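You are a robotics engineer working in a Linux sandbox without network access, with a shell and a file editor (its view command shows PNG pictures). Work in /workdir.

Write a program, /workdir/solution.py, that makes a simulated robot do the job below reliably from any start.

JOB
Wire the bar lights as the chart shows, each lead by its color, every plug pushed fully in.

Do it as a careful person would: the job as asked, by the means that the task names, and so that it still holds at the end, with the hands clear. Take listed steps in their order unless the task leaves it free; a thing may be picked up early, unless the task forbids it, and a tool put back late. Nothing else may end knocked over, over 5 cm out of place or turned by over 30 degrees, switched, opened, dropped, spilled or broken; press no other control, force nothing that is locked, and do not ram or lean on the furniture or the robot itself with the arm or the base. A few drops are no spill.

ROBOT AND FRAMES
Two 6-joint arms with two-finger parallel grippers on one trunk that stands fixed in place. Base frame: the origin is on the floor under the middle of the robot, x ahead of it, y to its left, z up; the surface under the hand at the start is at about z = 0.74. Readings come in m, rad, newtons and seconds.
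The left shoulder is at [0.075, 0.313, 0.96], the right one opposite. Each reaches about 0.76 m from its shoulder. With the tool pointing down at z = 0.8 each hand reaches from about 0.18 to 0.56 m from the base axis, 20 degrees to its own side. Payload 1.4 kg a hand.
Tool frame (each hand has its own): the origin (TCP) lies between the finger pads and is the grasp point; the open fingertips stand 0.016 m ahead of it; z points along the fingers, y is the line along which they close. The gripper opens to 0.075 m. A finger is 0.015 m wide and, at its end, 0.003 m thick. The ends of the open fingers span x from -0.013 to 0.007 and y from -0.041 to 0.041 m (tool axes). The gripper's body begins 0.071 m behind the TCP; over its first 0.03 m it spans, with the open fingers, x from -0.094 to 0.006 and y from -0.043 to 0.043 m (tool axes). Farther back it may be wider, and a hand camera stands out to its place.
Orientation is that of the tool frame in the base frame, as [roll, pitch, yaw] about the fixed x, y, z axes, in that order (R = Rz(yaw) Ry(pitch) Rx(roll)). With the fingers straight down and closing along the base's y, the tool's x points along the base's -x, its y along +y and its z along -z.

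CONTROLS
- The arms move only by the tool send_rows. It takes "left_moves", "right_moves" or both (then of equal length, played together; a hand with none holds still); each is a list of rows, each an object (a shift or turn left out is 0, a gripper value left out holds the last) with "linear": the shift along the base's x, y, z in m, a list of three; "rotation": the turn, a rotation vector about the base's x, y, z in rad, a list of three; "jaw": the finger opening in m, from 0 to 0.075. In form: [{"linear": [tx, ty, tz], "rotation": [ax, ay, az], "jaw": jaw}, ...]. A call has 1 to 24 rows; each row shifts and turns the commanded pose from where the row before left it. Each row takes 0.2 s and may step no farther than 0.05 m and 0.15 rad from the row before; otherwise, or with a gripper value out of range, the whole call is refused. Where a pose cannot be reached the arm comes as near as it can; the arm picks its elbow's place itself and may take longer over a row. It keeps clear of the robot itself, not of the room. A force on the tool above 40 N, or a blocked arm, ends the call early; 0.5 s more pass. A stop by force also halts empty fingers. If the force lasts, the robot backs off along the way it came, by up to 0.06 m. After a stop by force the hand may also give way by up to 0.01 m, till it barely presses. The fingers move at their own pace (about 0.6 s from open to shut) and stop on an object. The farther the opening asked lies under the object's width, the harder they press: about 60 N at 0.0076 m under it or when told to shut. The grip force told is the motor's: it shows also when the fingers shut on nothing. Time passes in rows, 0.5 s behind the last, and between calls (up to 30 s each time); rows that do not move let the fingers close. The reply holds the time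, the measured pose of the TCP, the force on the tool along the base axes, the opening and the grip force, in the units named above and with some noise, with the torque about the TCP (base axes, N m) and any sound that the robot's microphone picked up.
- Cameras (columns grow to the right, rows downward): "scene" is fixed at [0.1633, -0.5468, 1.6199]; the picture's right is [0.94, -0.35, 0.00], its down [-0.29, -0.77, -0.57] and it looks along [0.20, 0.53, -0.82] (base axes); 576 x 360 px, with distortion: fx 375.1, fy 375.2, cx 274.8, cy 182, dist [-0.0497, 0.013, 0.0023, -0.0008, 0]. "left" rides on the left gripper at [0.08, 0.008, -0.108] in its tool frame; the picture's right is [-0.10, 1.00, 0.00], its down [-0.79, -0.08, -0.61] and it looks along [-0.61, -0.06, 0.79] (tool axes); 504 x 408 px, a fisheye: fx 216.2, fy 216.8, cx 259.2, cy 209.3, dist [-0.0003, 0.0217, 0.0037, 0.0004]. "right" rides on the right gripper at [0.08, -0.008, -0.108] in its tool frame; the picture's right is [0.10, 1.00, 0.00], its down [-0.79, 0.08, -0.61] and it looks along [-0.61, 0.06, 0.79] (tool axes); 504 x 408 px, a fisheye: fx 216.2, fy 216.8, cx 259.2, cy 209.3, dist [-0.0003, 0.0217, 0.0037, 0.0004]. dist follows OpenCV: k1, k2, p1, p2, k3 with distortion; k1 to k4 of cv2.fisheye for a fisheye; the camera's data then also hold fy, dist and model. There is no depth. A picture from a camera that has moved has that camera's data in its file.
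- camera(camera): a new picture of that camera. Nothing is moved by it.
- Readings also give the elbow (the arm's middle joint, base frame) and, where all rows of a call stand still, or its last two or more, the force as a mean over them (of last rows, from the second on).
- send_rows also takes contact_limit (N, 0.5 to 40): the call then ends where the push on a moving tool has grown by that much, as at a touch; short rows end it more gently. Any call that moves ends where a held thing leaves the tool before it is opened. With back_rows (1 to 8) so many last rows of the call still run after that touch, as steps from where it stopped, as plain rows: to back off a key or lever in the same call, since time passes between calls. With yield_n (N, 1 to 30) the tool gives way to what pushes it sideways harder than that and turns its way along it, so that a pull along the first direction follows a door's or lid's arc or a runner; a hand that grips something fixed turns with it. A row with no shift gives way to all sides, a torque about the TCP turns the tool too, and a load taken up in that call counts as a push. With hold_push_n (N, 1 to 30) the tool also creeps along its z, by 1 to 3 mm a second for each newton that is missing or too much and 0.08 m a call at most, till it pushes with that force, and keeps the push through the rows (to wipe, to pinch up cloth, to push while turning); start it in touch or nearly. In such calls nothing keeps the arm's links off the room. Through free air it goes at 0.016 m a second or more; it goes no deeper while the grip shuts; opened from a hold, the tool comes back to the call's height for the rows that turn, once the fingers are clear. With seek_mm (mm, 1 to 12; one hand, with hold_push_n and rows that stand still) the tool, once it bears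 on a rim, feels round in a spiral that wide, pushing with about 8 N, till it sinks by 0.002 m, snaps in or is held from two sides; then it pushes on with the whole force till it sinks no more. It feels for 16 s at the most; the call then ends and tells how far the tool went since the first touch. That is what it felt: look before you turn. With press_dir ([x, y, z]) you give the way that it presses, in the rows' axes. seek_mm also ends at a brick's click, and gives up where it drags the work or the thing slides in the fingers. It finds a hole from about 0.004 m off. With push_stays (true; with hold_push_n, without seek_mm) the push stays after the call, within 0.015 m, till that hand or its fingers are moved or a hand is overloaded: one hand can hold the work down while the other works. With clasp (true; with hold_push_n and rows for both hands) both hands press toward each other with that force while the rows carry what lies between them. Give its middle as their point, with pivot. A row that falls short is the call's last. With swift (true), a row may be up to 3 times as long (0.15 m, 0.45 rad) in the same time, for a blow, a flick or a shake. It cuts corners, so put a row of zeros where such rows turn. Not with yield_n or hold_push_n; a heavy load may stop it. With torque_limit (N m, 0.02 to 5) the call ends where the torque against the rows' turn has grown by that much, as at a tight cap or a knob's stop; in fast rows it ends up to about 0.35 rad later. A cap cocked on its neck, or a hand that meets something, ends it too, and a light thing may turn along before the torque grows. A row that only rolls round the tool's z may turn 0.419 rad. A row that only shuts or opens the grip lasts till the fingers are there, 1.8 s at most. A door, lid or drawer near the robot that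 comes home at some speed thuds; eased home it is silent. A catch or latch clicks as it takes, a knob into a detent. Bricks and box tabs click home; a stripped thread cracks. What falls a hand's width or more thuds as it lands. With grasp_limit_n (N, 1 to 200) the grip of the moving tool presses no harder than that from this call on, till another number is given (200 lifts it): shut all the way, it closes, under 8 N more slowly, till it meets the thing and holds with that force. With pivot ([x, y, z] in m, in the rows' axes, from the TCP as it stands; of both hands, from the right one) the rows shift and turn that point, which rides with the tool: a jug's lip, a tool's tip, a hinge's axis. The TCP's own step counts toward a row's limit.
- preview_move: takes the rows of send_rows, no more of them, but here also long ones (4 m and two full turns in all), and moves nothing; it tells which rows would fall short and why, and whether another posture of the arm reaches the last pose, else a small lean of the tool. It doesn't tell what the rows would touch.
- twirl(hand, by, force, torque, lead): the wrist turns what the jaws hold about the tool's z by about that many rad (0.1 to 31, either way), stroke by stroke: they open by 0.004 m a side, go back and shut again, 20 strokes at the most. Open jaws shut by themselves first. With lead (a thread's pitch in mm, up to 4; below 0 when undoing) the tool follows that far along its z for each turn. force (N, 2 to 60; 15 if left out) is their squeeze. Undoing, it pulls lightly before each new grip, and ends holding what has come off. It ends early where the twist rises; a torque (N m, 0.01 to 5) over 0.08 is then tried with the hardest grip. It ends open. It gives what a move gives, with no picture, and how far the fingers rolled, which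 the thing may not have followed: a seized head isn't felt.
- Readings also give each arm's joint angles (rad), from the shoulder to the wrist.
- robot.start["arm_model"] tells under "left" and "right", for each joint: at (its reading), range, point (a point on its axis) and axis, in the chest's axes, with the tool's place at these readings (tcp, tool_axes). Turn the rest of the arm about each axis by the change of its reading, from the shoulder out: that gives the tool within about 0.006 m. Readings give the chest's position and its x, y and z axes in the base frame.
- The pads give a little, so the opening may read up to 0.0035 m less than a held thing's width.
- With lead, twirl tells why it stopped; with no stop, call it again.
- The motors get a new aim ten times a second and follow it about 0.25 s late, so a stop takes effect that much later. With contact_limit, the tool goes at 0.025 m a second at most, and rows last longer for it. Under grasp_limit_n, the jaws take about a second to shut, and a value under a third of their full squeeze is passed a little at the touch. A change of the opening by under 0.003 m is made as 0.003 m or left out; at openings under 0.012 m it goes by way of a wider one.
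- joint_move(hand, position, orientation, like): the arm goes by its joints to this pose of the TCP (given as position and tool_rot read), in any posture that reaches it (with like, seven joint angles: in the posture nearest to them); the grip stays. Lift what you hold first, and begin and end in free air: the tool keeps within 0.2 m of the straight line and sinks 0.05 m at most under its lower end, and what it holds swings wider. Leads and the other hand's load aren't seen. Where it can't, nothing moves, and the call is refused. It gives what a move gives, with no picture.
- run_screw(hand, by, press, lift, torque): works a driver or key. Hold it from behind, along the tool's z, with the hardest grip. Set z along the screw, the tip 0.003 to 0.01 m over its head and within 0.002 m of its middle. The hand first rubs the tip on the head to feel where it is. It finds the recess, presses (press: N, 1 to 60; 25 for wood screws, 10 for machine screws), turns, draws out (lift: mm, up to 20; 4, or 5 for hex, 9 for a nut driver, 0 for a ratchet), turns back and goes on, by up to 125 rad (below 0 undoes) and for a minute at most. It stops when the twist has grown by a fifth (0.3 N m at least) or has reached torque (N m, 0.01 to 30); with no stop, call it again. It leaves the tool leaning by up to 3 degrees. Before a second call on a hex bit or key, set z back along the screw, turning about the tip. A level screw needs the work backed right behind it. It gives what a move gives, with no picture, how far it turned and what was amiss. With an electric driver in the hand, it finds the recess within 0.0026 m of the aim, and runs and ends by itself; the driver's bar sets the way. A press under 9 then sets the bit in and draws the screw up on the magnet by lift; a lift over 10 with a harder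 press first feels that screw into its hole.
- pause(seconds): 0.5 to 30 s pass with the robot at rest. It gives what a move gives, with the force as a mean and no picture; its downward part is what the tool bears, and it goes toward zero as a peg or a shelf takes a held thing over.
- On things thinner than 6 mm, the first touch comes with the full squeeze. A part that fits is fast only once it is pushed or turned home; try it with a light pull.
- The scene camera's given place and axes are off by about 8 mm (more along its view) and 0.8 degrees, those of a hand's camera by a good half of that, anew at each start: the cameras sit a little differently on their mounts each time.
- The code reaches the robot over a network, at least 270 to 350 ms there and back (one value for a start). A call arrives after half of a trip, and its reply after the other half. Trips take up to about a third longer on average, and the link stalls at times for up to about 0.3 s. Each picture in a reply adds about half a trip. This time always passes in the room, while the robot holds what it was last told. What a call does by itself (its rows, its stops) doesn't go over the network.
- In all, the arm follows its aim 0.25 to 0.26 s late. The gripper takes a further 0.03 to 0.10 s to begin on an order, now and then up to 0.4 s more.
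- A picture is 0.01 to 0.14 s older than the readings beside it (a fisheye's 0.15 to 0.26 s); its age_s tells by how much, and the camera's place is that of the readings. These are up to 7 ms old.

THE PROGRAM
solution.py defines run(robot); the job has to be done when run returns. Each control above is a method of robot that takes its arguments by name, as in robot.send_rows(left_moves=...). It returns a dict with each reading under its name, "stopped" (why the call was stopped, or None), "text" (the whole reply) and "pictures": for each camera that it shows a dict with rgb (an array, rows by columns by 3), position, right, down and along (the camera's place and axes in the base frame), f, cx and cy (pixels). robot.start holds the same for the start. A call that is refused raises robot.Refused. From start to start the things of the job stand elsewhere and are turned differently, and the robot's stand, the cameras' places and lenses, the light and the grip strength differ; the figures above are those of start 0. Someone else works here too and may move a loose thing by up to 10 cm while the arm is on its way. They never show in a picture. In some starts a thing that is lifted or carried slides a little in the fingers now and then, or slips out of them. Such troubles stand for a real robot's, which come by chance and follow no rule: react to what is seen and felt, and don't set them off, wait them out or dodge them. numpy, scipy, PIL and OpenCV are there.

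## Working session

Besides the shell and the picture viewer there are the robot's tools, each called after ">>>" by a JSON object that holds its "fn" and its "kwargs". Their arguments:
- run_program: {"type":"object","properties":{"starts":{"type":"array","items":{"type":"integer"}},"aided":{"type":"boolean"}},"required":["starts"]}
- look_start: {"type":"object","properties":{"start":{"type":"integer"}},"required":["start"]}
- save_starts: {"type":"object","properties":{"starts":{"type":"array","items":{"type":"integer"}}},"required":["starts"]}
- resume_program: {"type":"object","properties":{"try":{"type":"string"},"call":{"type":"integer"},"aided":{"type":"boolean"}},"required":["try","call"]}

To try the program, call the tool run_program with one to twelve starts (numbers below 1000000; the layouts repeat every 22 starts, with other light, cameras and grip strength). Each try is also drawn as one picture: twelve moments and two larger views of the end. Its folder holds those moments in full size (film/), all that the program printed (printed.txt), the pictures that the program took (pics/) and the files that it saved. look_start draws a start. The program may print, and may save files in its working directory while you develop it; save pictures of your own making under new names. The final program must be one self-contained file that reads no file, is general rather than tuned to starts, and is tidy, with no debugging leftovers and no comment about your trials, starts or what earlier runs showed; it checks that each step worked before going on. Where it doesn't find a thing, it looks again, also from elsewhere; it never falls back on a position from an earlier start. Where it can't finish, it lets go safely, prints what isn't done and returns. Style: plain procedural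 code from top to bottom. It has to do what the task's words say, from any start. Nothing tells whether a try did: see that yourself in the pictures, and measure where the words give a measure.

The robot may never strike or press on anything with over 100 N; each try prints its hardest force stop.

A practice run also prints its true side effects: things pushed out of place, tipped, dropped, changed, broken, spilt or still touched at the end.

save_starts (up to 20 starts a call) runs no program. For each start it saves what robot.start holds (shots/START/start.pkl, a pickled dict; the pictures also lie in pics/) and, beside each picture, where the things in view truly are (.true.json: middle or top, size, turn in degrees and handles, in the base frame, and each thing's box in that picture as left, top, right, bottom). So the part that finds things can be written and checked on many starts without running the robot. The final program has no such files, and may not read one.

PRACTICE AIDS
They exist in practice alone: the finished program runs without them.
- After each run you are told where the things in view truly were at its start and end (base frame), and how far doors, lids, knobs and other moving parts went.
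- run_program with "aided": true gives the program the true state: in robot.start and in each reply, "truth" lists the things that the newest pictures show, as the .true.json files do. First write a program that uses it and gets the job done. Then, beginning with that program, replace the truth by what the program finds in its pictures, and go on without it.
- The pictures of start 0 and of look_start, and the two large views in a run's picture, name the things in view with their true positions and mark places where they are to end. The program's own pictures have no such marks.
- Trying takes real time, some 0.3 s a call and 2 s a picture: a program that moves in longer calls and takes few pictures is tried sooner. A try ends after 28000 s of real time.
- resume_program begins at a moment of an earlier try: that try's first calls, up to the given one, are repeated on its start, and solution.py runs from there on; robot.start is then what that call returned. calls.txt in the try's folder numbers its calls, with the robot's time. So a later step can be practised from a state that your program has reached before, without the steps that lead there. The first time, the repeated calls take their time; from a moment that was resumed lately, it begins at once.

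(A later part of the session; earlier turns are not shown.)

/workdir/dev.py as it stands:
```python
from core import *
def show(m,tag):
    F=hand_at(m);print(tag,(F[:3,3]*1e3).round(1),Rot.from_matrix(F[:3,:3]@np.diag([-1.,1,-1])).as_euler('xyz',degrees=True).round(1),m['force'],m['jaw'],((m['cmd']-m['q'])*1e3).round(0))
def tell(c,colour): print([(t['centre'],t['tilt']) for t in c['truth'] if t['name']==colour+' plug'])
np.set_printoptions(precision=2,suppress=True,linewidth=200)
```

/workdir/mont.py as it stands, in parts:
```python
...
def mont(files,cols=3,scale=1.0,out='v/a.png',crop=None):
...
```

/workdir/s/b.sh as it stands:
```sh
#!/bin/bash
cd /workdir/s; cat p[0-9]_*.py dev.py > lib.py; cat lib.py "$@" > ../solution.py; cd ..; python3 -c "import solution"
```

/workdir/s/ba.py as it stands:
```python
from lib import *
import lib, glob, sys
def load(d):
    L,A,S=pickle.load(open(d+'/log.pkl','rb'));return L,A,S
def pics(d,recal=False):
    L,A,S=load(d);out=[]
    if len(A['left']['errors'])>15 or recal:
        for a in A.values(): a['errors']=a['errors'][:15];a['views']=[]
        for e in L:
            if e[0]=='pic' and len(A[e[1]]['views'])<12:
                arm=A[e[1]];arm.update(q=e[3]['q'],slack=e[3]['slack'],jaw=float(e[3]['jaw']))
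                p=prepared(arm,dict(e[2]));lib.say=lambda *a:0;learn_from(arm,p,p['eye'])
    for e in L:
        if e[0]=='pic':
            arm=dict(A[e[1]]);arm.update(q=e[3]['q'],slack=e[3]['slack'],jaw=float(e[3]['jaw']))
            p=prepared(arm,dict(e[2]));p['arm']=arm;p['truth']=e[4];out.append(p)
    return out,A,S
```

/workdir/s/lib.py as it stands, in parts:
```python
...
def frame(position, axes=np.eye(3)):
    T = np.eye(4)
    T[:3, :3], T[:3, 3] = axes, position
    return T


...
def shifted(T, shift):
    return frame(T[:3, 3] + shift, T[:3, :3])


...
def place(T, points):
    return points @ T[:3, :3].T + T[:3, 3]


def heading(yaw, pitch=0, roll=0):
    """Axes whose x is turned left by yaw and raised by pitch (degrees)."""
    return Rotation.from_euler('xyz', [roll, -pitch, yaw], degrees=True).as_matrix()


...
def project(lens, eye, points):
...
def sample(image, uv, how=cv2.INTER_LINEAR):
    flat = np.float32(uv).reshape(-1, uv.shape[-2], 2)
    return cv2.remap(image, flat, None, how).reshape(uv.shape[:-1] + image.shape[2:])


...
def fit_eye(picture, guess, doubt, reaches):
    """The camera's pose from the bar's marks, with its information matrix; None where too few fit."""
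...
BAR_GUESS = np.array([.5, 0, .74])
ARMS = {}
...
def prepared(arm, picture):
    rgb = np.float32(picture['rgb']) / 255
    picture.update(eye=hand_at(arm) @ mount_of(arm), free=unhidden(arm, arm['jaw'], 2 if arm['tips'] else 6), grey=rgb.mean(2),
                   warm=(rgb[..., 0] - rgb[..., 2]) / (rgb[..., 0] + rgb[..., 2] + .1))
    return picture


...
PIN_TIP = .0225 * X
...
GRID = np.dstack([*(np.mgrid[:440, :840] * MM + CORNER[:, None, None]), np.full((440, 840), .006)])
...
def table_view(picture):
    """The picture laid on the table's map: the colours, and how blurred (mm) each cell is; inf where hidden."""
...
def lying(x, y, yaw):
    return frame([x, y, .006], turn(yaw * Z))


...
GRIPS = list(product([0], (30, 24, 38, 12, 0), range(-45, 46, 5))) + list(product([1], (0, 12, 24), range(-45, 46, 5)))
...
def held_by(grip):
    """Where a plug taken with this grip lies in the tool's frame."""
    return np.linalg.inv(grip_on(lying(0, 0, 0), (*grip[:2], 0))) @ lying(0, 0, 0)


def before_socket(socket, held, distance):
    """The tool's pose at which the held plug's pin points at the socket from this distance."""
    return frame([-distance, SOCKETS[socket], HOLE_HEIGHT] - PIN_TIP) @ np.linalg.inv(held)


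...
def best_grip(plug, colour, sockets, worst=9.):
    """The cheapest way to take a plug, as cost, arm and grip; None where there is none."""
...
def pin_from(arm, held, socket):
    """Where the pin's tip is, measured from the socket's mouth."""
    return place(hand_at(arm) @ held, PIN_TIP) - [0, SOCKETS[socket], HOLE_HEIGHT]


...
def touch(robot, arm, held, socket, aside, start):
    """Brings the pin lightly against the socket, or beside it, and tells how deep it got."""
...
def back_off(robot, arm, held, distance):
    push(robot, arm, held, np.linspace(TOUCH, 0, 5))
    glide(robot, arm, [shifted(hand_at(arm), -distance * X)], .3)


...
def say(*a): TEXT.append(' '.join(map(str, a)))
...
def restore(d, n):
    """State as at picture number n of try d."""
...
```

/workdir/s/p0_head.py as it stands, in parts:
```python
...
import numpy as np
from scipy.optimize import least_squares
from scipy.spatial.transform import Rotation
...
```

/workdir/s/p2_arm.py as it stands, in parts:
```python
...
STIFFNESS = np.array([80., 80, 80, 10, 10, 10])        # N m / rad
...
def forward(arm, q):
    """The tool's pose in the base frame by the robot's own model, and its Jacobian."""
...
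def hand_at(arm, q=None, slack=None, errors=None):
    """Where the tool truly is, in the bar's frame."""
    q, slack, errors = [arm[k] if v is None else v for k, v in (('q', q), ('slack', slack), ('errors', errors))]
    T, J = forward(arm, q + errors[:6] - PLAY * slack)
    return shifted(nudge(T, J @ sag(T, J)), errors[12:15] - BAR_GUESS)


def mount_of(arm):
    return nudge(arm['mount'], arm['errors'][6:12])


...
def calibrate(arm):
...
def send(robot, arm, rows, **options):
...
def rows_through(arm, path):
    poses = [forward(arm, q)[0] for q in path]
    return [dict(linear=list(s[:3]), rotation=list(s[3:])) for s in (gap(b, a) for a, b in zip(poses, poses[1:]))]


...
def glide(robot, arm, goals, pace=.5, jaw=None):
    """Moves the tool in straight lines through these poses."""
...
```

View /workdir/v/a.png

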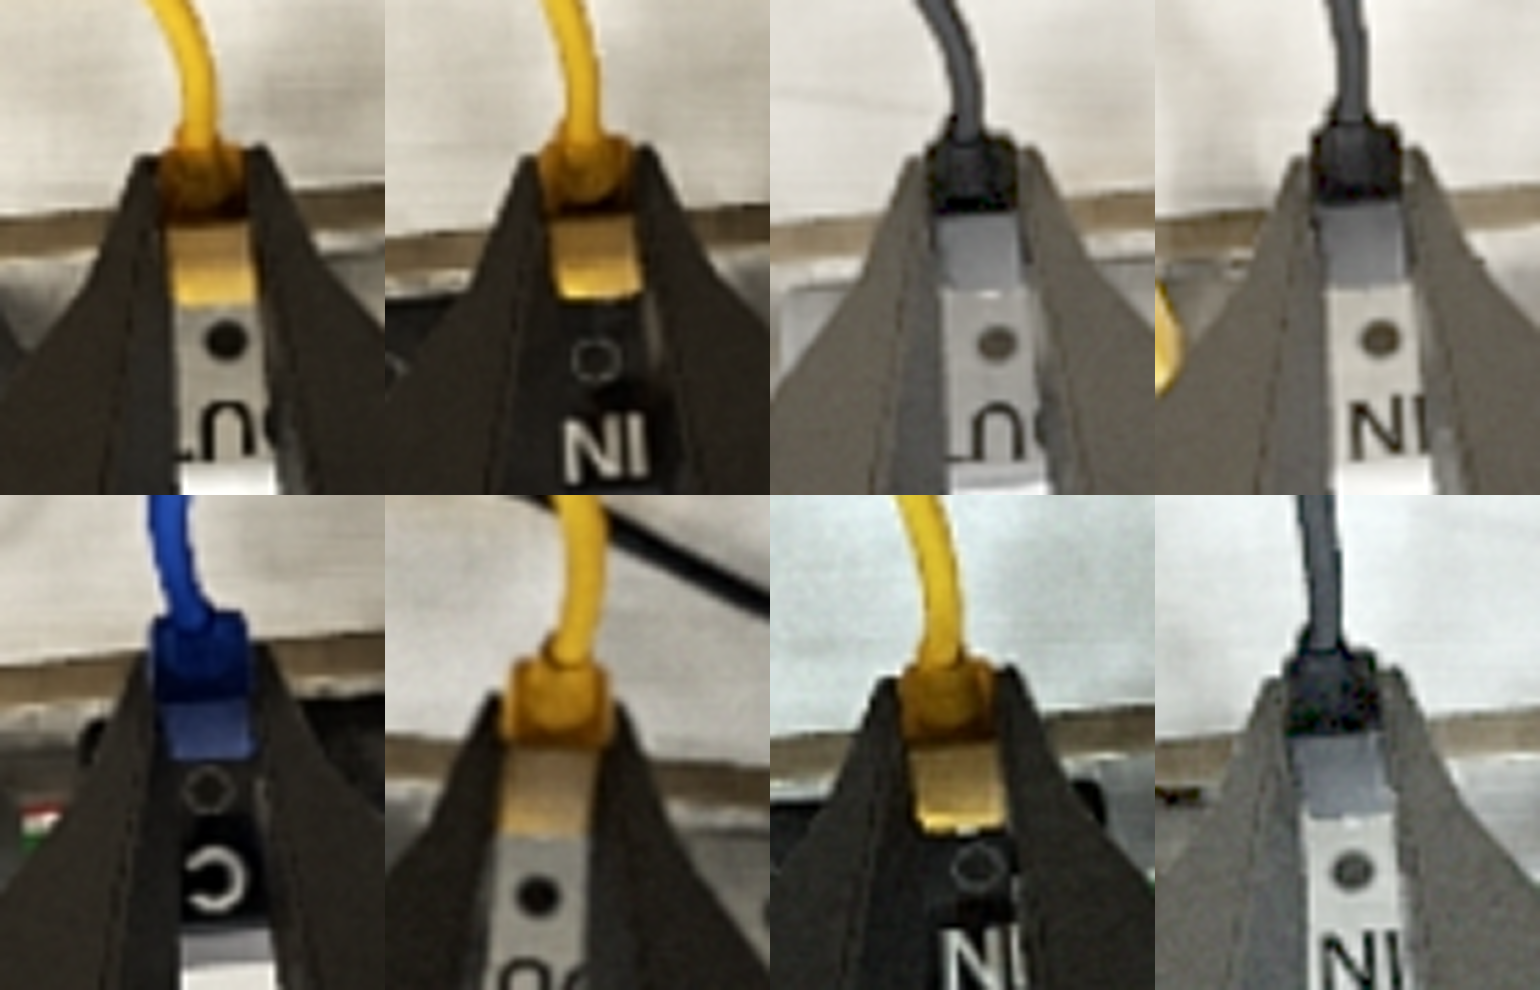

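```bash
cd /workdir/s; git -C /workdir status >/dev/null 2>&1 || true; cat > e7.py <<'E'
def job(robot):
    arm = restore('022_start0', 30); socket = 'dimmer OUT'
    calibrate(arm); calibrate(arm)
    held = held_by((0, 30, 0)) @ frame(-.0037 * X); up = .009 * Z
    for tag, options, top in (('plain', {}, 32), ('yield', dict(yield_n=30), 32), ('hold', dict(hold_push_n=20, press_dir=[1, 0, 0]), 30)):
        glide(robot, arm, [shifted(before_socket(socket, held, .02), up)], .3)
        touch(robot, arm, held, socket, up, .01)
        hand = hand_at(arm); lever = place(hand @ held, PIN_TIP) - hand[:3, 3]
        lead = forward(arm, arm['q'])[1].T @ np.r_[X, np.cross(lever, X)] / STIFFNESS
        forces = np.r_[5, 9, 13, 16, np.linspace(18, top, 13), top, np.linspace(top, 5, 8)[1:]]
        say(forces[1:])
        send(robot, arm, rows_through(arm, [arm['command'] + (f - 5) * lead for f in forces]), **options)
        say(tag, pin_from(arm, held, socket) * 1e3, arm['force'])
        if arm['cut short']: arm['command'] = arm['q']
        else: back_off(robot, arm, held, .005)
E
./b.sh e7.py
```

```text
(no output)
```

>>> {"fn": "resume_program", "kwargs": {"try": "022_start0", "call": 76, "aided": true}}

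```text
start 0: the program ran to its end; ended at 214 s after 17 calls; force stops 0; side effects: ul yellow lead a is still touched; picture: runs/026_start0/film.png
truly, at the start (base frame, m): black lead middle [0.344, 0.192, 0.743]; black plug middle [0.345, 0.384, 0.746], turned -31.0 degrees; black plug middle [0.343, 0.001, 0.746], turned -9.0 degrees; yellow lead middle [0.41, 0.105, 0.743]; yellow plug middle [0.4, 0.296, 0.746], turned -36.0 degrees; yellow plug middle [0.421, -0.087, 0.746], turned -55.0 degrees; green lead middle [0.568, 0.192, 0.744]; green plug middle [0.572, 0.383, 0.746], turned -104.0 degrees; green plug middle [0.592, 0.002, 0.746], turned -80.0 degrees; red lead middle [0.577, 0.119, 0.743]; red plug middle [0.581, 0.308, 0.746], turned -172.0 degrees; red plug middle [0.544, -0.069, 0.746], turned 7.0 degrees; blue lead middle [0.618, 0.089, 0.743]; blue plug middle [0.619, 0.28, 0.746], turned 13.0 degrees; blue plug middle [0.618, -0.103, 0.746], turned 11.0 degrees; brown mailer left front ear middle [0.327, -0.493, 0.741], turned to -0.0 degrees (shut 90.0, open 0.0)
truly, at the end (base frame, m): black lead middle [0.344, 0.192, 0.743]; black plug middle [0.345, 0.384, 0.746], turned 0.0 degrees; black plug middle [0.343, 0.001, 0.746], turned 43.0 degrees; yellow lead middle [0.371, 0.088, 0.75]; yellow plug middle [0.441, 0.218, 0.773], turned 167.0 degrees; yellow plug middle [0.418, -0.088, 0.746], turned -163.0 degrees; green lead middle [0.568, 0.192, 0.744]; green plug middle [0.572, 0.383, 0.746], turned -104.0 degrees; green plug middle [0.592, 0.002, 0.746], turned -80.0 degrees; red lead middle [0.577, 0.119, 0.743]; red plug middle [0.581, 0.308, 0.746], turned -172.0 degrees; red plug middle [0.544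, -0.069, 0.746], turned 7.0 degrees; blue lead middle [0.618, 0.089, 0.743]; blue plug middle [0.619, 0.28, 0.746], turned 13.0 degrees; blue plug middle [0.618, -0.103, 0.746], turned 11.0 degrees; red breaker middle [0.46, 0.48, 0.774], turned -90.0 degrees
truly, parts that move: brown mailer left front ear turns from 90 (shut) to 0 (open) degrees: -0 at the start, -0 to -0 on the way, -0 at the end
seated 0 takes 0 pushes 3
```

```bash
cd /workdir; cat runs/026_start0/say.txt
```

```text
touch [0. 0. 9.] [-10.6  -0.8   8.6] [-0.3  0.6  6.9] [1.6 1.5 7.9] [-6.4 -0.7  0.1]
[ 9.  13.  16.  18.  19.2 20.3 21.5 22.7 23.8 25.  26.2 27.3 28.5 29.7 30.8 32.  32.  28.1 24.3 20.4 16.6 12.7  8.9  5. ]
  ! 187.1 stopped in row 10 (left hand): the arm was blocked; the commanded pose is now the measured one []
plain [-19.3   5.6   1. ] [-2.8  0.1 -1.2]
touch [0. 0. 9.] [-9.4 -1.3 11.7] [-0.1  0.7  7.1] [1.9 1.  7.2] [-8.7  0.5  0.8]
[ 9.  13.  16.  18.  19.2 20.3 21.5 22.7 23.8 25.  26.2 27.3 28.5 29.7 30.8 32.  32.  28.1 24.3 20.4 16.6 12.7  8.9  5. ]
  ! 200.7 stopped in row 11 (left hand): the arm was blocked; the commanded pose is now the measured one []
yield [-18.3   4.2   0.8] [-3.   1.3  0.3]
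touch [0. 0. 9.] [-9.5  0.6  8.9] [-0.2  0.5  7.6] [1.6 0.7 8.4] [-6.7  1.2  1.4]
[ 9.  13.  16.  18.  19.  20.  21.  22.  23.  24.  25.  26.  27.  28.  29.  30.  30.  26.4 22.9 19.3 15.7 12.1  8.6  5. ]
  ! 213.4 stopped in row 10 (left hand): the arm was blocked; the commanded pose is now the measured one []
hold [-10.7   2.2   3.5] [-1.8  0.8  1.9]
```

```bash
cd /workdir/s; cat > x_held.py <<'E'
TOP_EDGES = np.array([[-.0125, 0, .0057], [.0122, 0, .0058]])


def held_edges(arm, picture):
    """The picture rows of the held plug's top face: it starts at the dark rear face and ends before the unit."""
    mount, rows = mount_of(arm), np.arange(-45, 45, .25)
    near, far = project(picture, mount, place(held_by(GRIPS[0]), TOP_EDGES))
    strip = near + rows[:, None, None] * (far - near) / (far - near)[1] + np.outer(np.arange(-4, 5), [1, 0])
    shades = np.sqrt(np.median(sample(np.float32(picture['rgb']), strip, cv2.INTER_CUBIC), 1).clip(0) + 10)
    slope = np.gradient(cv2.GaussianBlur(shades, (1, 0), 0, sigmaY=3), rows, axis=0)
    rise, change = slope.sum(1) / np.sqrt(3), np.linalg.norm(slope, axis=1)
    peaks = [i for i in range(1, len(rows) - 1) if change[i] == change[i - 1:i + 2].max()]
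    options = [(np.sqrt(rise[i] * change[j]) - .5 * change[i + 12:j - 12].mean() - .02 * abs(rows[i]) - .05 * abs(rows[j] - rows[i] - 16), i, j)
               for i in peaks for j in peaks if rise[i] > 0 and abs(rows[i]) < 20 and 8 < rows[j] - rows[i] < 26]
    score, i, j = max(options, default=(0, 0, 0))
    return near[1] + rows[[i, j]], score, sorted(options)[::-1][:3]


def held_pose(arm, nominal, edges, depth=None):
    mount, lens = mount_of(arm), arm['lens']

    def pose(x):
        return nominal @ frame([x[0] * .003, 0, x[1] * .0015], heading(0, x[2] * 3))

    def misfit(x):
        seen = (project(lens, mount, place(pose(x), TOP_EDGES))[:, 1] - edges) / .25
        return np.r_[x, seen, [] if depth is None else (x[0] * .003 - depth) / .0005]

    return pose(least_squares(misfit, np.zeros(3)).x)
E
cat > t16.py <<'E'
from ba import *
exec(open('x_held.py').read())
LAY=pickle.load(open('lay.pkl','rb'))
for d in sys.argv[1:]:
    L,A,S=load('../runs/'+d); bar=np.array(LAY[int(d.split('start')[1])%22][0])
    for a in A.values(): calibrate(a);calibrate(a)
    for i,e in enumerate(L):
        if e[0]=='held':
            p=L[i-1]; arm=dict(A[p[1]]);arm.update(q=p[3]['q'],slack=p[3]['slack'],jaw=float(p[3]['jaw']))
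            pic=prepared(arm,dict(p[2]))
            fit=fit_eye(pic,pic['eye'],np.array([.02]*3+[.06]*3),(8,4,2.5))
            H=fit[0]@np.linalg.inv(mount_of(arm))
            nom=held_by((0,38 if abs(e[3][2,0])>.55 else 30,0))
            edges,score,opt=held_edges(arm,pic)
            tr=min([t for t in p[4] if e[1]+' plug' in t['name']],key=lambda t:np.linalg.norm(np.array(t['centre'])-bar-H[:3,3]))
            b=np.array(tr['centre'])-bar+[.0005,-.0011,0]
            true=np.linalg.inv(H@nom)[:3]@np.r_[b,1]
            s=''
            for dep in (None,true[0]):
                T=H@held_pose(arm,nom,edges,dep)
                s+=' | err %s tilt %.1f'%((T[:3,3]-b)*1e3,np.degrees(np.arcsin(T[2,0]))-(tr['tilt']-90))
            print(e[1],p[1],edges,[round(o[0],2) for o in opt],'true-nom',true*1e3,s)
E
python3 t16.py 022_start0 022_start1 025_start0 025_start1 | sed 's/np.float64//g'
```

```text
yellow left [187.5 204. ] [(3.19), (2.46), (1.12)] true-nom [-3.2 -0.8 -0.3]  | err [2.7 0.7 0.4] tilt 1.8 | err [0.1 0.8 1.5] tilt 1.2
yellow left [187.5 202.5] [(2.78), (1.47), (1.36)] true-nom [-2.9 -1.1 -0.2]  | err [ 1.9  1.1 -0.2] tilt -1.2 | err [0.1 1.1 0.5] tilt -1.6
yellow left [187.8 202.5] [(2.97), (1.77), (1.35)] true-nom [-2.8 -0.3 -0.4]  | err [ 2.   0.4 -0. ] tilt -1.7 | err [0.  0.3 0.7] tilt -2.1
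yellow left [187.5 202.5] [(3.02), (1.51), (1.4)] true-nom [-3.5 -0.9  0.3]  | err [ 2.6  0.9 -0.6] tilt -1.0 | err [0.1 0.9 0.3] tilt -1.4
yellow right [195.9 219.9] [(1.11), (0.84), (0.74)] true-nom [-8.  -0.2  0.4]  | err [6.4 0.2 2.3] tilt 14.2 | err [0.2 0.2 4.6] tilt 12.3
yellow right [195.9 212.2] [(2.35), (1.75), (1.26)] true-nom [-7.8 -0.2  0.6]  | err [ 5.7  0.2 -1.3] tilt 0.5 | err [0.2 0.2 0.7] tilt -0.6
yellow right [195.9 212.2] [(1.88), (1.65), (1.24)] true-nom [-7.7 -0.4  0.1]  | err [ 5.6  0.4 -0.7] tilt 0.5 | err [0.2 0.4 1.3] tilt -0.5
yellow right [195.9 221.7] [(1.01), (0.87), (0.63)] true-nom [-7.5 -0.2  0.4]  | err [5.4 0.1 3.5] tilt 17.0 | err [-0.1  0.2  5.2] tilt 15.2
yellow left [190.8 208.8] [(3.02), (2.92), (1.72)] true-nom [ 1.2 -0.8 -0.2]  | err [0.8 0.8 2.2] tilt 5.2 | err [0.  0.8 2.5] tilt 5.0
yellow left [189.3 203.8] [(3.77), (1.23), (1.05)] true-nom [-0.8 -0.5 -0.5]  | err [0.8 0.5 0.5] tilt -1.5 | err [0.  0.5 0.8] tilt -1.6
black left [188.6 209.6] [(2.61), (1.71), (0.91)] true-nom [-1.5 -1.3 -0.3]  | err [2.2 1.2 2.7] tilt 12.7 | err [0.1 1.3 3.6] tilt 12.1
black left [186.6 208.6] [(2.28), (1.99), (1.87)] true-nom [-3.7 -1.1 -1. ]  | err [3.1 1.1 3. ] tilt 11.2 | err [0.1 1.1 4.3] tilt 10.3
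blue left [187.1 207.6] [(1.74), (1.71), (0.89)] true-nom [-7.  -0.7 -2. ]  | err [5.4 0.7 4.7] tilt 16.8 | err [0.2 0.7 6.2] tilt 15.5
yellow right [196.  219.8] [(2.08), (1.04), (0.96)] true-nom [-5.4 -0.3 -0.9]  | err [4.  0.3 3.4] tilt 13.3 | err [0.1 0.4 4.9] tilt 12.1
yellow left [195.2 210.5] [(3.3), (1.57), (1.43)] true-nom [-1.3 -1.   0.3]  | err [2.1 1.  0.4] tilt -1.4 | err [0.1 1.  1.2] tilt -1.8
black left [193.5 215. ] [(2.7), (2.44), (2.32)] true-nom [-3.4 -0.8  0.8]  | err [4.  0.8 1.7] tilt 9.4 | err [0.2 0.8 3.3] tilt 8.4
```

```bash
cd /workdir/s; cat > x_held.py <<'E'
TOP_EDGES = np.array([[-.0125, 0, .0064], [.0122, 0, .0061]])
# Mixtures of red, green and blue that fall off where a plug of each colour ends.
HUES = dict(black=(-.3, -.3, -.3), yellow=(.6, .4, -1), green=(-.7, 1, -.3), red=(1, -.6, -.4), blue=(-.6, -.4, 1))


def held_edges(arm, picture, colour):
    """The picture rows at which the held plug's top face begins, behind its dark rear face, and ends."""
    rows = np.arange(-25, 50, .25)
    near, far = project(picture, mount_of(arm), place(held_by(GRIPS[0]), TOP_EDGES))
    strip = near + rows[:, None, None] * (far - near) / (far - near)[1] + np.outer(np.arange(-4, 5), [1, 0])
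    rgb = np.median(sample(np.float32(picture['rgb']) / 255, strip, cv2.INTER_CUBIC), 1).clip(0)
    grey, hue = [gaussian_filter1d(v, 2.5) for v in (rgb.mean(1), rgb @ HUES[colour])]
    rise, fall = np.gradient(grey, rows), -np.gradient(hue, rows)
    options = []
    for i, j in product(argrelmax(rise)[0], argrelmax(fall)[0]):
        if 8 < i < 180 and 36 < j - i < 96 and j < len(rows) - 10:
            contrast = (grey[i + 8] - grey[i - 8]) / (grey[i + 8] + .05)
            options.append((max(contrast, 0) * (hue[i + 8:j - 7].min() - hue[j + 8]), i, j))
    score, i, j = max(options, default=(0, 0, 0))
    return near[1] + rows[[i, j]], score, sorted(options)[::-1][:3]


def held_pose(arm, nominal, edges, depth=None):
    mount, lens = mount_of(arm), arm['lens']

    def pose(x):
        return nominal @ frame([x[0] * .003, 0, x[1] * .0012], heading(0, x[2] * 3))

    def misfit(x):
        seen = (project(lens, mount, place(pose(x), TOP_EDGES))[:, 1] - edges) / .25
        return np.r_[x, seen, [] if depth is None else (x[0] * .003 - depth) / .0005]

    return pose(least_squares(misfit, np.zeros(3)).x)
E
sed -i 's/^from scipy.optimize import least_squares/from scipy.ndimage import gaussian_filter1d\nfrom scipy.optimize import least_squares\nfrom scipy.signal import argrelmax/' p0_head.py; ./b.sh; sed -i 's/held_edges(arm,pic)/held_edges(arm,pic,e[1])/; s/\[.0005,-.0011,0\]/[.0005,-.0005,0]/' t16.py; python3 t16.py 022_start0 022_start1 025_start0 025_start1 | sed 's/np.float64//g'
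```

```text
yellow left [187.7 203. ] [(0.09), (0.02), (0.01)] true-nom [-3.2 -0.2 -0.3]  | err [ 1.7  0.1 -0.1] tilt 0.2 | err [0.1 0.2 0.6] tilt -0.1
yellow left [187.7 202.5] [(0.08), (0.0), (0.0)] true-nom [-2.9 -0.5 -0.2]  | err [ 1.1  0.5 -0.3] tilt -0.9 | err [0.1 0.5 0.1] tilt -1.1
yellow left [187.7 202.7] [(0.08), (0.02), (0.0)] true-nom [-2.8  0.3 -0.4]  | err [ 1.2 -0.3 -0.1] tilt -0.5 | err [ 0.1 -0.3  0.4] tilt -0.8
yellow left [187.7 202.5] [(0.08), (0.0), (0.0)] true-nom [-3.5 -0.3  0.3]  | err [ 1.8  0.3 -0.7] tilt -0.7 | err [ 0.1  0.3 -0.1] tilt -1.0
yellow right [196.2 211.5] [(0.05), (0.01), (0.01)] true-nom [-8.   0.4  0.4]  | err [ 4.6 -0.4 -1.5] tilt -0.9 | err [ 0.3 -0.4  0.3] tilt -1.7
yellow right [196.  211.7] [(0.07), (0.01), (0.0)] true-nom [-7.8  0.4  0.7]  | err [ 4.5 -0.4 -1.5] tilt 0.3 | err [ 0.2 -0.4  0. ] tilt -0.5
yellow right [196.2 211.7] [(0.07), (0.02), (0.01)] true-nom [-7.7  0.2  0.1]  | err [ 4.5 -0.2 -0.9] tilt -0.0 | err [ 0.2 -0.2  0.7] tilt -0.9
yellow right [196.2 211.7] [(0.06), (0.01), (0.0)] true-nom [-7.5  0.4  0.4]  | err [ 4.3 -0.5 -1.2] tilt -0.9 | err [ 0.2 -0.4  0.2] tilt -1.6
yellow left [191.  204.8] [(0.12), (-0.0), (-0.0)] true-nom [ 1.2 -0.2 -0.2]  | err [-0.6  0.2  0.4] tilt -2.0 | err [-0.   0.2  0.1] tilt -1.9
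yellow left [189.5 204. ] [(0.16), (0.0), (0.0)] true-nom [-0.8  0.1 -0.5]  | err [ 0.4 -0.1  0.4] tilt -0.7 | err [ 0.  -0.1  0.5] tilt -0.7
black left [188.8 202.3] [(0.06), (-0.0), (-0.0)] true-nom [-1.5 -0.7 -0.3]  | err [-0.2  0.7 -0.4] tilt -0.8 | err [-0.   0.7 -0.4] tilt -0.8
black left [187.  201.8] [(0.17), (0.02), (0.01)] true-nom [-3.7 -0.5 -1. ]  | err [1.  0.5 0.1] tilt -1.9 | err [0.1 0.5 0.6] tilt -2.1
blue left [187.3 197.5] [(0.09), (0.0), (-0.0)] true-nom [-7.  -0.1 -2. ]  | err [3.2 0.1 0.2] tilt -1.3 | err [0.1 0.1 1.2] tilt -1.7
yellow right [196.3 211. ] [(0.05), (0.02), (0.01)] true-nom [-5.4  0.3 -0.9]  | err [ 2.  -0.3 -0.3] tilt -2.2 | err [ 0.1 -0.3  0.4] tilt -2.5
yellow left [195.5 211. ] [(0.12), (0.05), (0.03)] true-nom [-1.3 -0.4  0.2]  | err [2.1 0.4 0.2] tilt -0.0 | err [0.1 0.4 1. ] tilt -0.4
black left [193.5 208. ] [(0.19), (0.02), (0.02)] true-nom [-3.4 -0.2  0.8]  | err [ 1.9  0.2 -1.3] tilt -2.7 | err [ 0.1  0.2 -0.5] tilt -3.0
```

```bash
cd /workdir/s; cat > t17.py <<'E'
from ba import *
import lib
LAY=pickle.load(open('lay.pkl','rb'))
L,A,S=load('../runs/025_start0')
for s in range(22):
    bar=np.array(LAY[s][0])
    for n in A:
        ARMS[n]=dict(A[n],errors=np.r_[np.zeros(12),BAR_GUESS-bar])
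    line='%2d %.3f %+.2f'%(s,bar[0],bar[1])
    for c in ('green','red','blue'):
        P=sorted([np.array(p) for p in LAY[s][1][c]],key=lambda p:-p[1]) if c in LAY[s][1] else []
        line+=' | '+c[0]
        for p in P:
            if abs(p[0])>.3: p=p-bar
            yaw=np.pi/2 if p[1]>-.0 and len(P)==1 or len(P)==2 and p[1]>np.mean([q[1] for q in P])-(bar[1] if abs(P[0][0])>.3 else 0) else -np.pi/2
            b=best_grip(lying(p[0],p[1],yaw),c,[],12)
            line+=' (%3.0f,%4.0f) %s'%(p[0]*1e3,p[1]*1e3,'%s%s%02d%+03d'%(b[1]['name'][0].upper(),'fb'[b[2][0]],b[2][1],b[2][2]) if b else '-------')
    print(line)
E
python3 t17.py
```

```text
 0 0.465 +0.08 | g (107, 303) Lf30+00 (127, -78) Rb24+15 | r (116, 228) Lb00+00 ( 79,-149) ------- | b (154, 200) Lf30-10 (153,-183) Rb24+10
 1 0.465 -0.02 | g ( 85, 204) Lb00+00 ( 85,-179) Rb12-05 | r (101,  84) Rf38-10 (101,-299) Rf30+00 | b (155, 211) Lb12-10 (154,-172) Rb12+10
 2 0.515 +0.03 | g (149, 269) Lf30-20 (123,-113) Rb24+20 | r ( 70, 121) ------- ( 88,-262) Rf00+05 | b (164, 192) Lb00-25 (164,-192) Rb12+25
 3 0.465 -0.02 | g ( 87, 206) Lb00+00 (124,-176) Rb00+05 | r ( 79, 144) Lb24+05 ( 74,-239) ------- | b (147, 259) Lf30-10 ( 83,-104) Rb24-05
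 4 0.465 -0.02 | g (130, 236) Lb00-05 ( 87,-144) Rb00+00 | r ( 81, 101) ------- (177,-270) Rf30+15 | b (162, 183) Lb24-10 (104,-193) Rb00+00
 5 0.465 -0.02 | g (171, 290) Lb12-10 (128, -90) Rb24+05 | r ( 94, 101) Lb24+00 (188,-272) Rf24+15 | b ( 71, 163) ------- (151,-211) Rb00+10
 6 0.465 +0.08 | g ( 92, 278) Lb00+00 ( 89,-106) Lf38+00 | r (109, 133) Lb12+00 (104,-251) Rb12+00 | b (157, 236) Lf30-10 (156,-148) Rb24+15
 7 0.465 -0.02 | g (128, 221) Lb12-05 (130,-163) Rb12+05 | r ( 71, 177) ------- (109,-205) Rb12+00 | b ( 91, 225) Lb00+00 ( 79,-158) Rf12+00
 8 0.465 -0.02 | g ( 83, 331) Lf24+00 (143, -48) Rb24+10 | r ( 85, 105) Lf00+00 (163,-271) Rb00+10 | b (114, 236) Lb12+00 ( 87,-144) Rb00+00
 9 0.465 +0.03 | g (133, 255) Lf30-05 ( 78,-124) ------- | r (105, 129) Lb00-05 (141,-253) Rb12+05 | b (173, 311) Lf30-15 (157, -72) Rb24+20
10 0.465 -0.12 | g ( 81, 185) ------- ( 92,-194) Rb00+00 | r ( 75, 112) ------- ( 79,-269) Rb00-05 | b (153, 179) Rf38-20 (126,-203) Rf30+05
11 0.515 +0.03 | g (133, 216) Lb00-15 (131,-167) Rb24+15 | r (102,  74) Lb24-10 (101,-309) Rf30+10 | b (135, 293) Lf30-15 ( 73, -85) -------
12 0.465 -0.02 | g ( 69, 174) ------- ( 70,-210) ------- | r ( 79, 106) ------- ( 72,-275) ------- | b (107, 187) Lb00-05 (142,-194) Rb00+10
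13 0.515 +0.03 | g ( 82, 164) ------- ( 71,-220) ------- | r (105,  67) Lb12-15 ( 85,-316) Rf00+05 | b (162, 183) Lb00-25 (145,-200) Rb12+20
14 0.515 +0.03 | g (181, 266) Lb00-25 (122,-113) Rb12+20 | r (134, 126) Lb24-15 (142,-255) Rb00+20 | b ( 96, 189) Lb24-05 (124,-193) Rb12+15
15 0.515 -0.02 | g (189, 270) Lf30-30 (140,-111) Rb12+20 | r (105, 101) Lf00-15 (100,-282) Rb00+10 | b (118, 206) Lb24-10 (132,-177) Rb12+15
16 0.465 -0.02 | g ( 80, 200) Lb12+05 (127,-178) Rb12+05 | r (125, 112) Lb24-05 ( 81,-259) Rb00-05 | b (129, 148) Lb24-05 ( 71,-224) -------
17 0.465 -0.02 | g ( 86, 242) Lf30+00 ( 75,-141) ------- | r (122, 128) Lb24-05 ( 79,-253) Rf30+00 | b (157, 204) Lb12-10 (161,-180) Rb12+10
18 0.465 -0.02 | g ( 98,-142) Rb12+00 | r ( 83,-209) Rb12-05 | b (123, 103) Rf38-15 (118,-281) Rb00+00
19 0.465 -0.02 | g (105, 280) Lb00+00 ( 76,-101) ------- | r ( 74, 174) ------- ( 80,-194) Rb12-05 | b (112, 144) Lb12-05 (154,-237) Rb00+10
20 0.465 -0.02 | g (179, 305) Lf30-15 (133, -76) Rb12+10 | r (104, 166) Lb00-05 ( 94,-215) Rf30+00 | b ( 76,  99) ------- (143,-265) Rb00+05
21 0.465 -0.12 | g (108, 209) Lb24-05 (113,-174) Rf30+00 | r ( 80,-289) Rb00-05 | b (174, 299) Lb12-15 ( 74, -71) -------
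```

```bash
cd /workdir/s; python3 - <<'E'
from ba import *
sys.path.append('..'); from mont import mont
ims=[]
for s in (1,2,4,5,9,15):
    P,A,S=pics('../runs/019_start%d'%s)
    acc=np.zeros((440,840,3),np.float32);w=np.zeros((440,840),np.float32)+1e-9
    for p in P:
        if p['arm']['jaw']>.05 and len(P)>30 and p['eye'][2,3]<.22: continue
        _,blur=table_view(p)
        rgb=sample(np.float32(p['rgb']),project(p,p['eye'],GRID),cv2.INTER_CUBIC)/np.float32(p['white']+1)
        k=np.nan_to_num(1/blur**12);acc+=rgb*k[...,None];w+=k
    im=np.uint8(np.clip(acc/w[...,None]*200,0,255))[255:410,80:800][::-1,::-1,::-1]
    ims.append(np.ascontiguousarray(im))
mont(ims,1,1.6,'../v/a.png')
E
```

```text
(no output)
```

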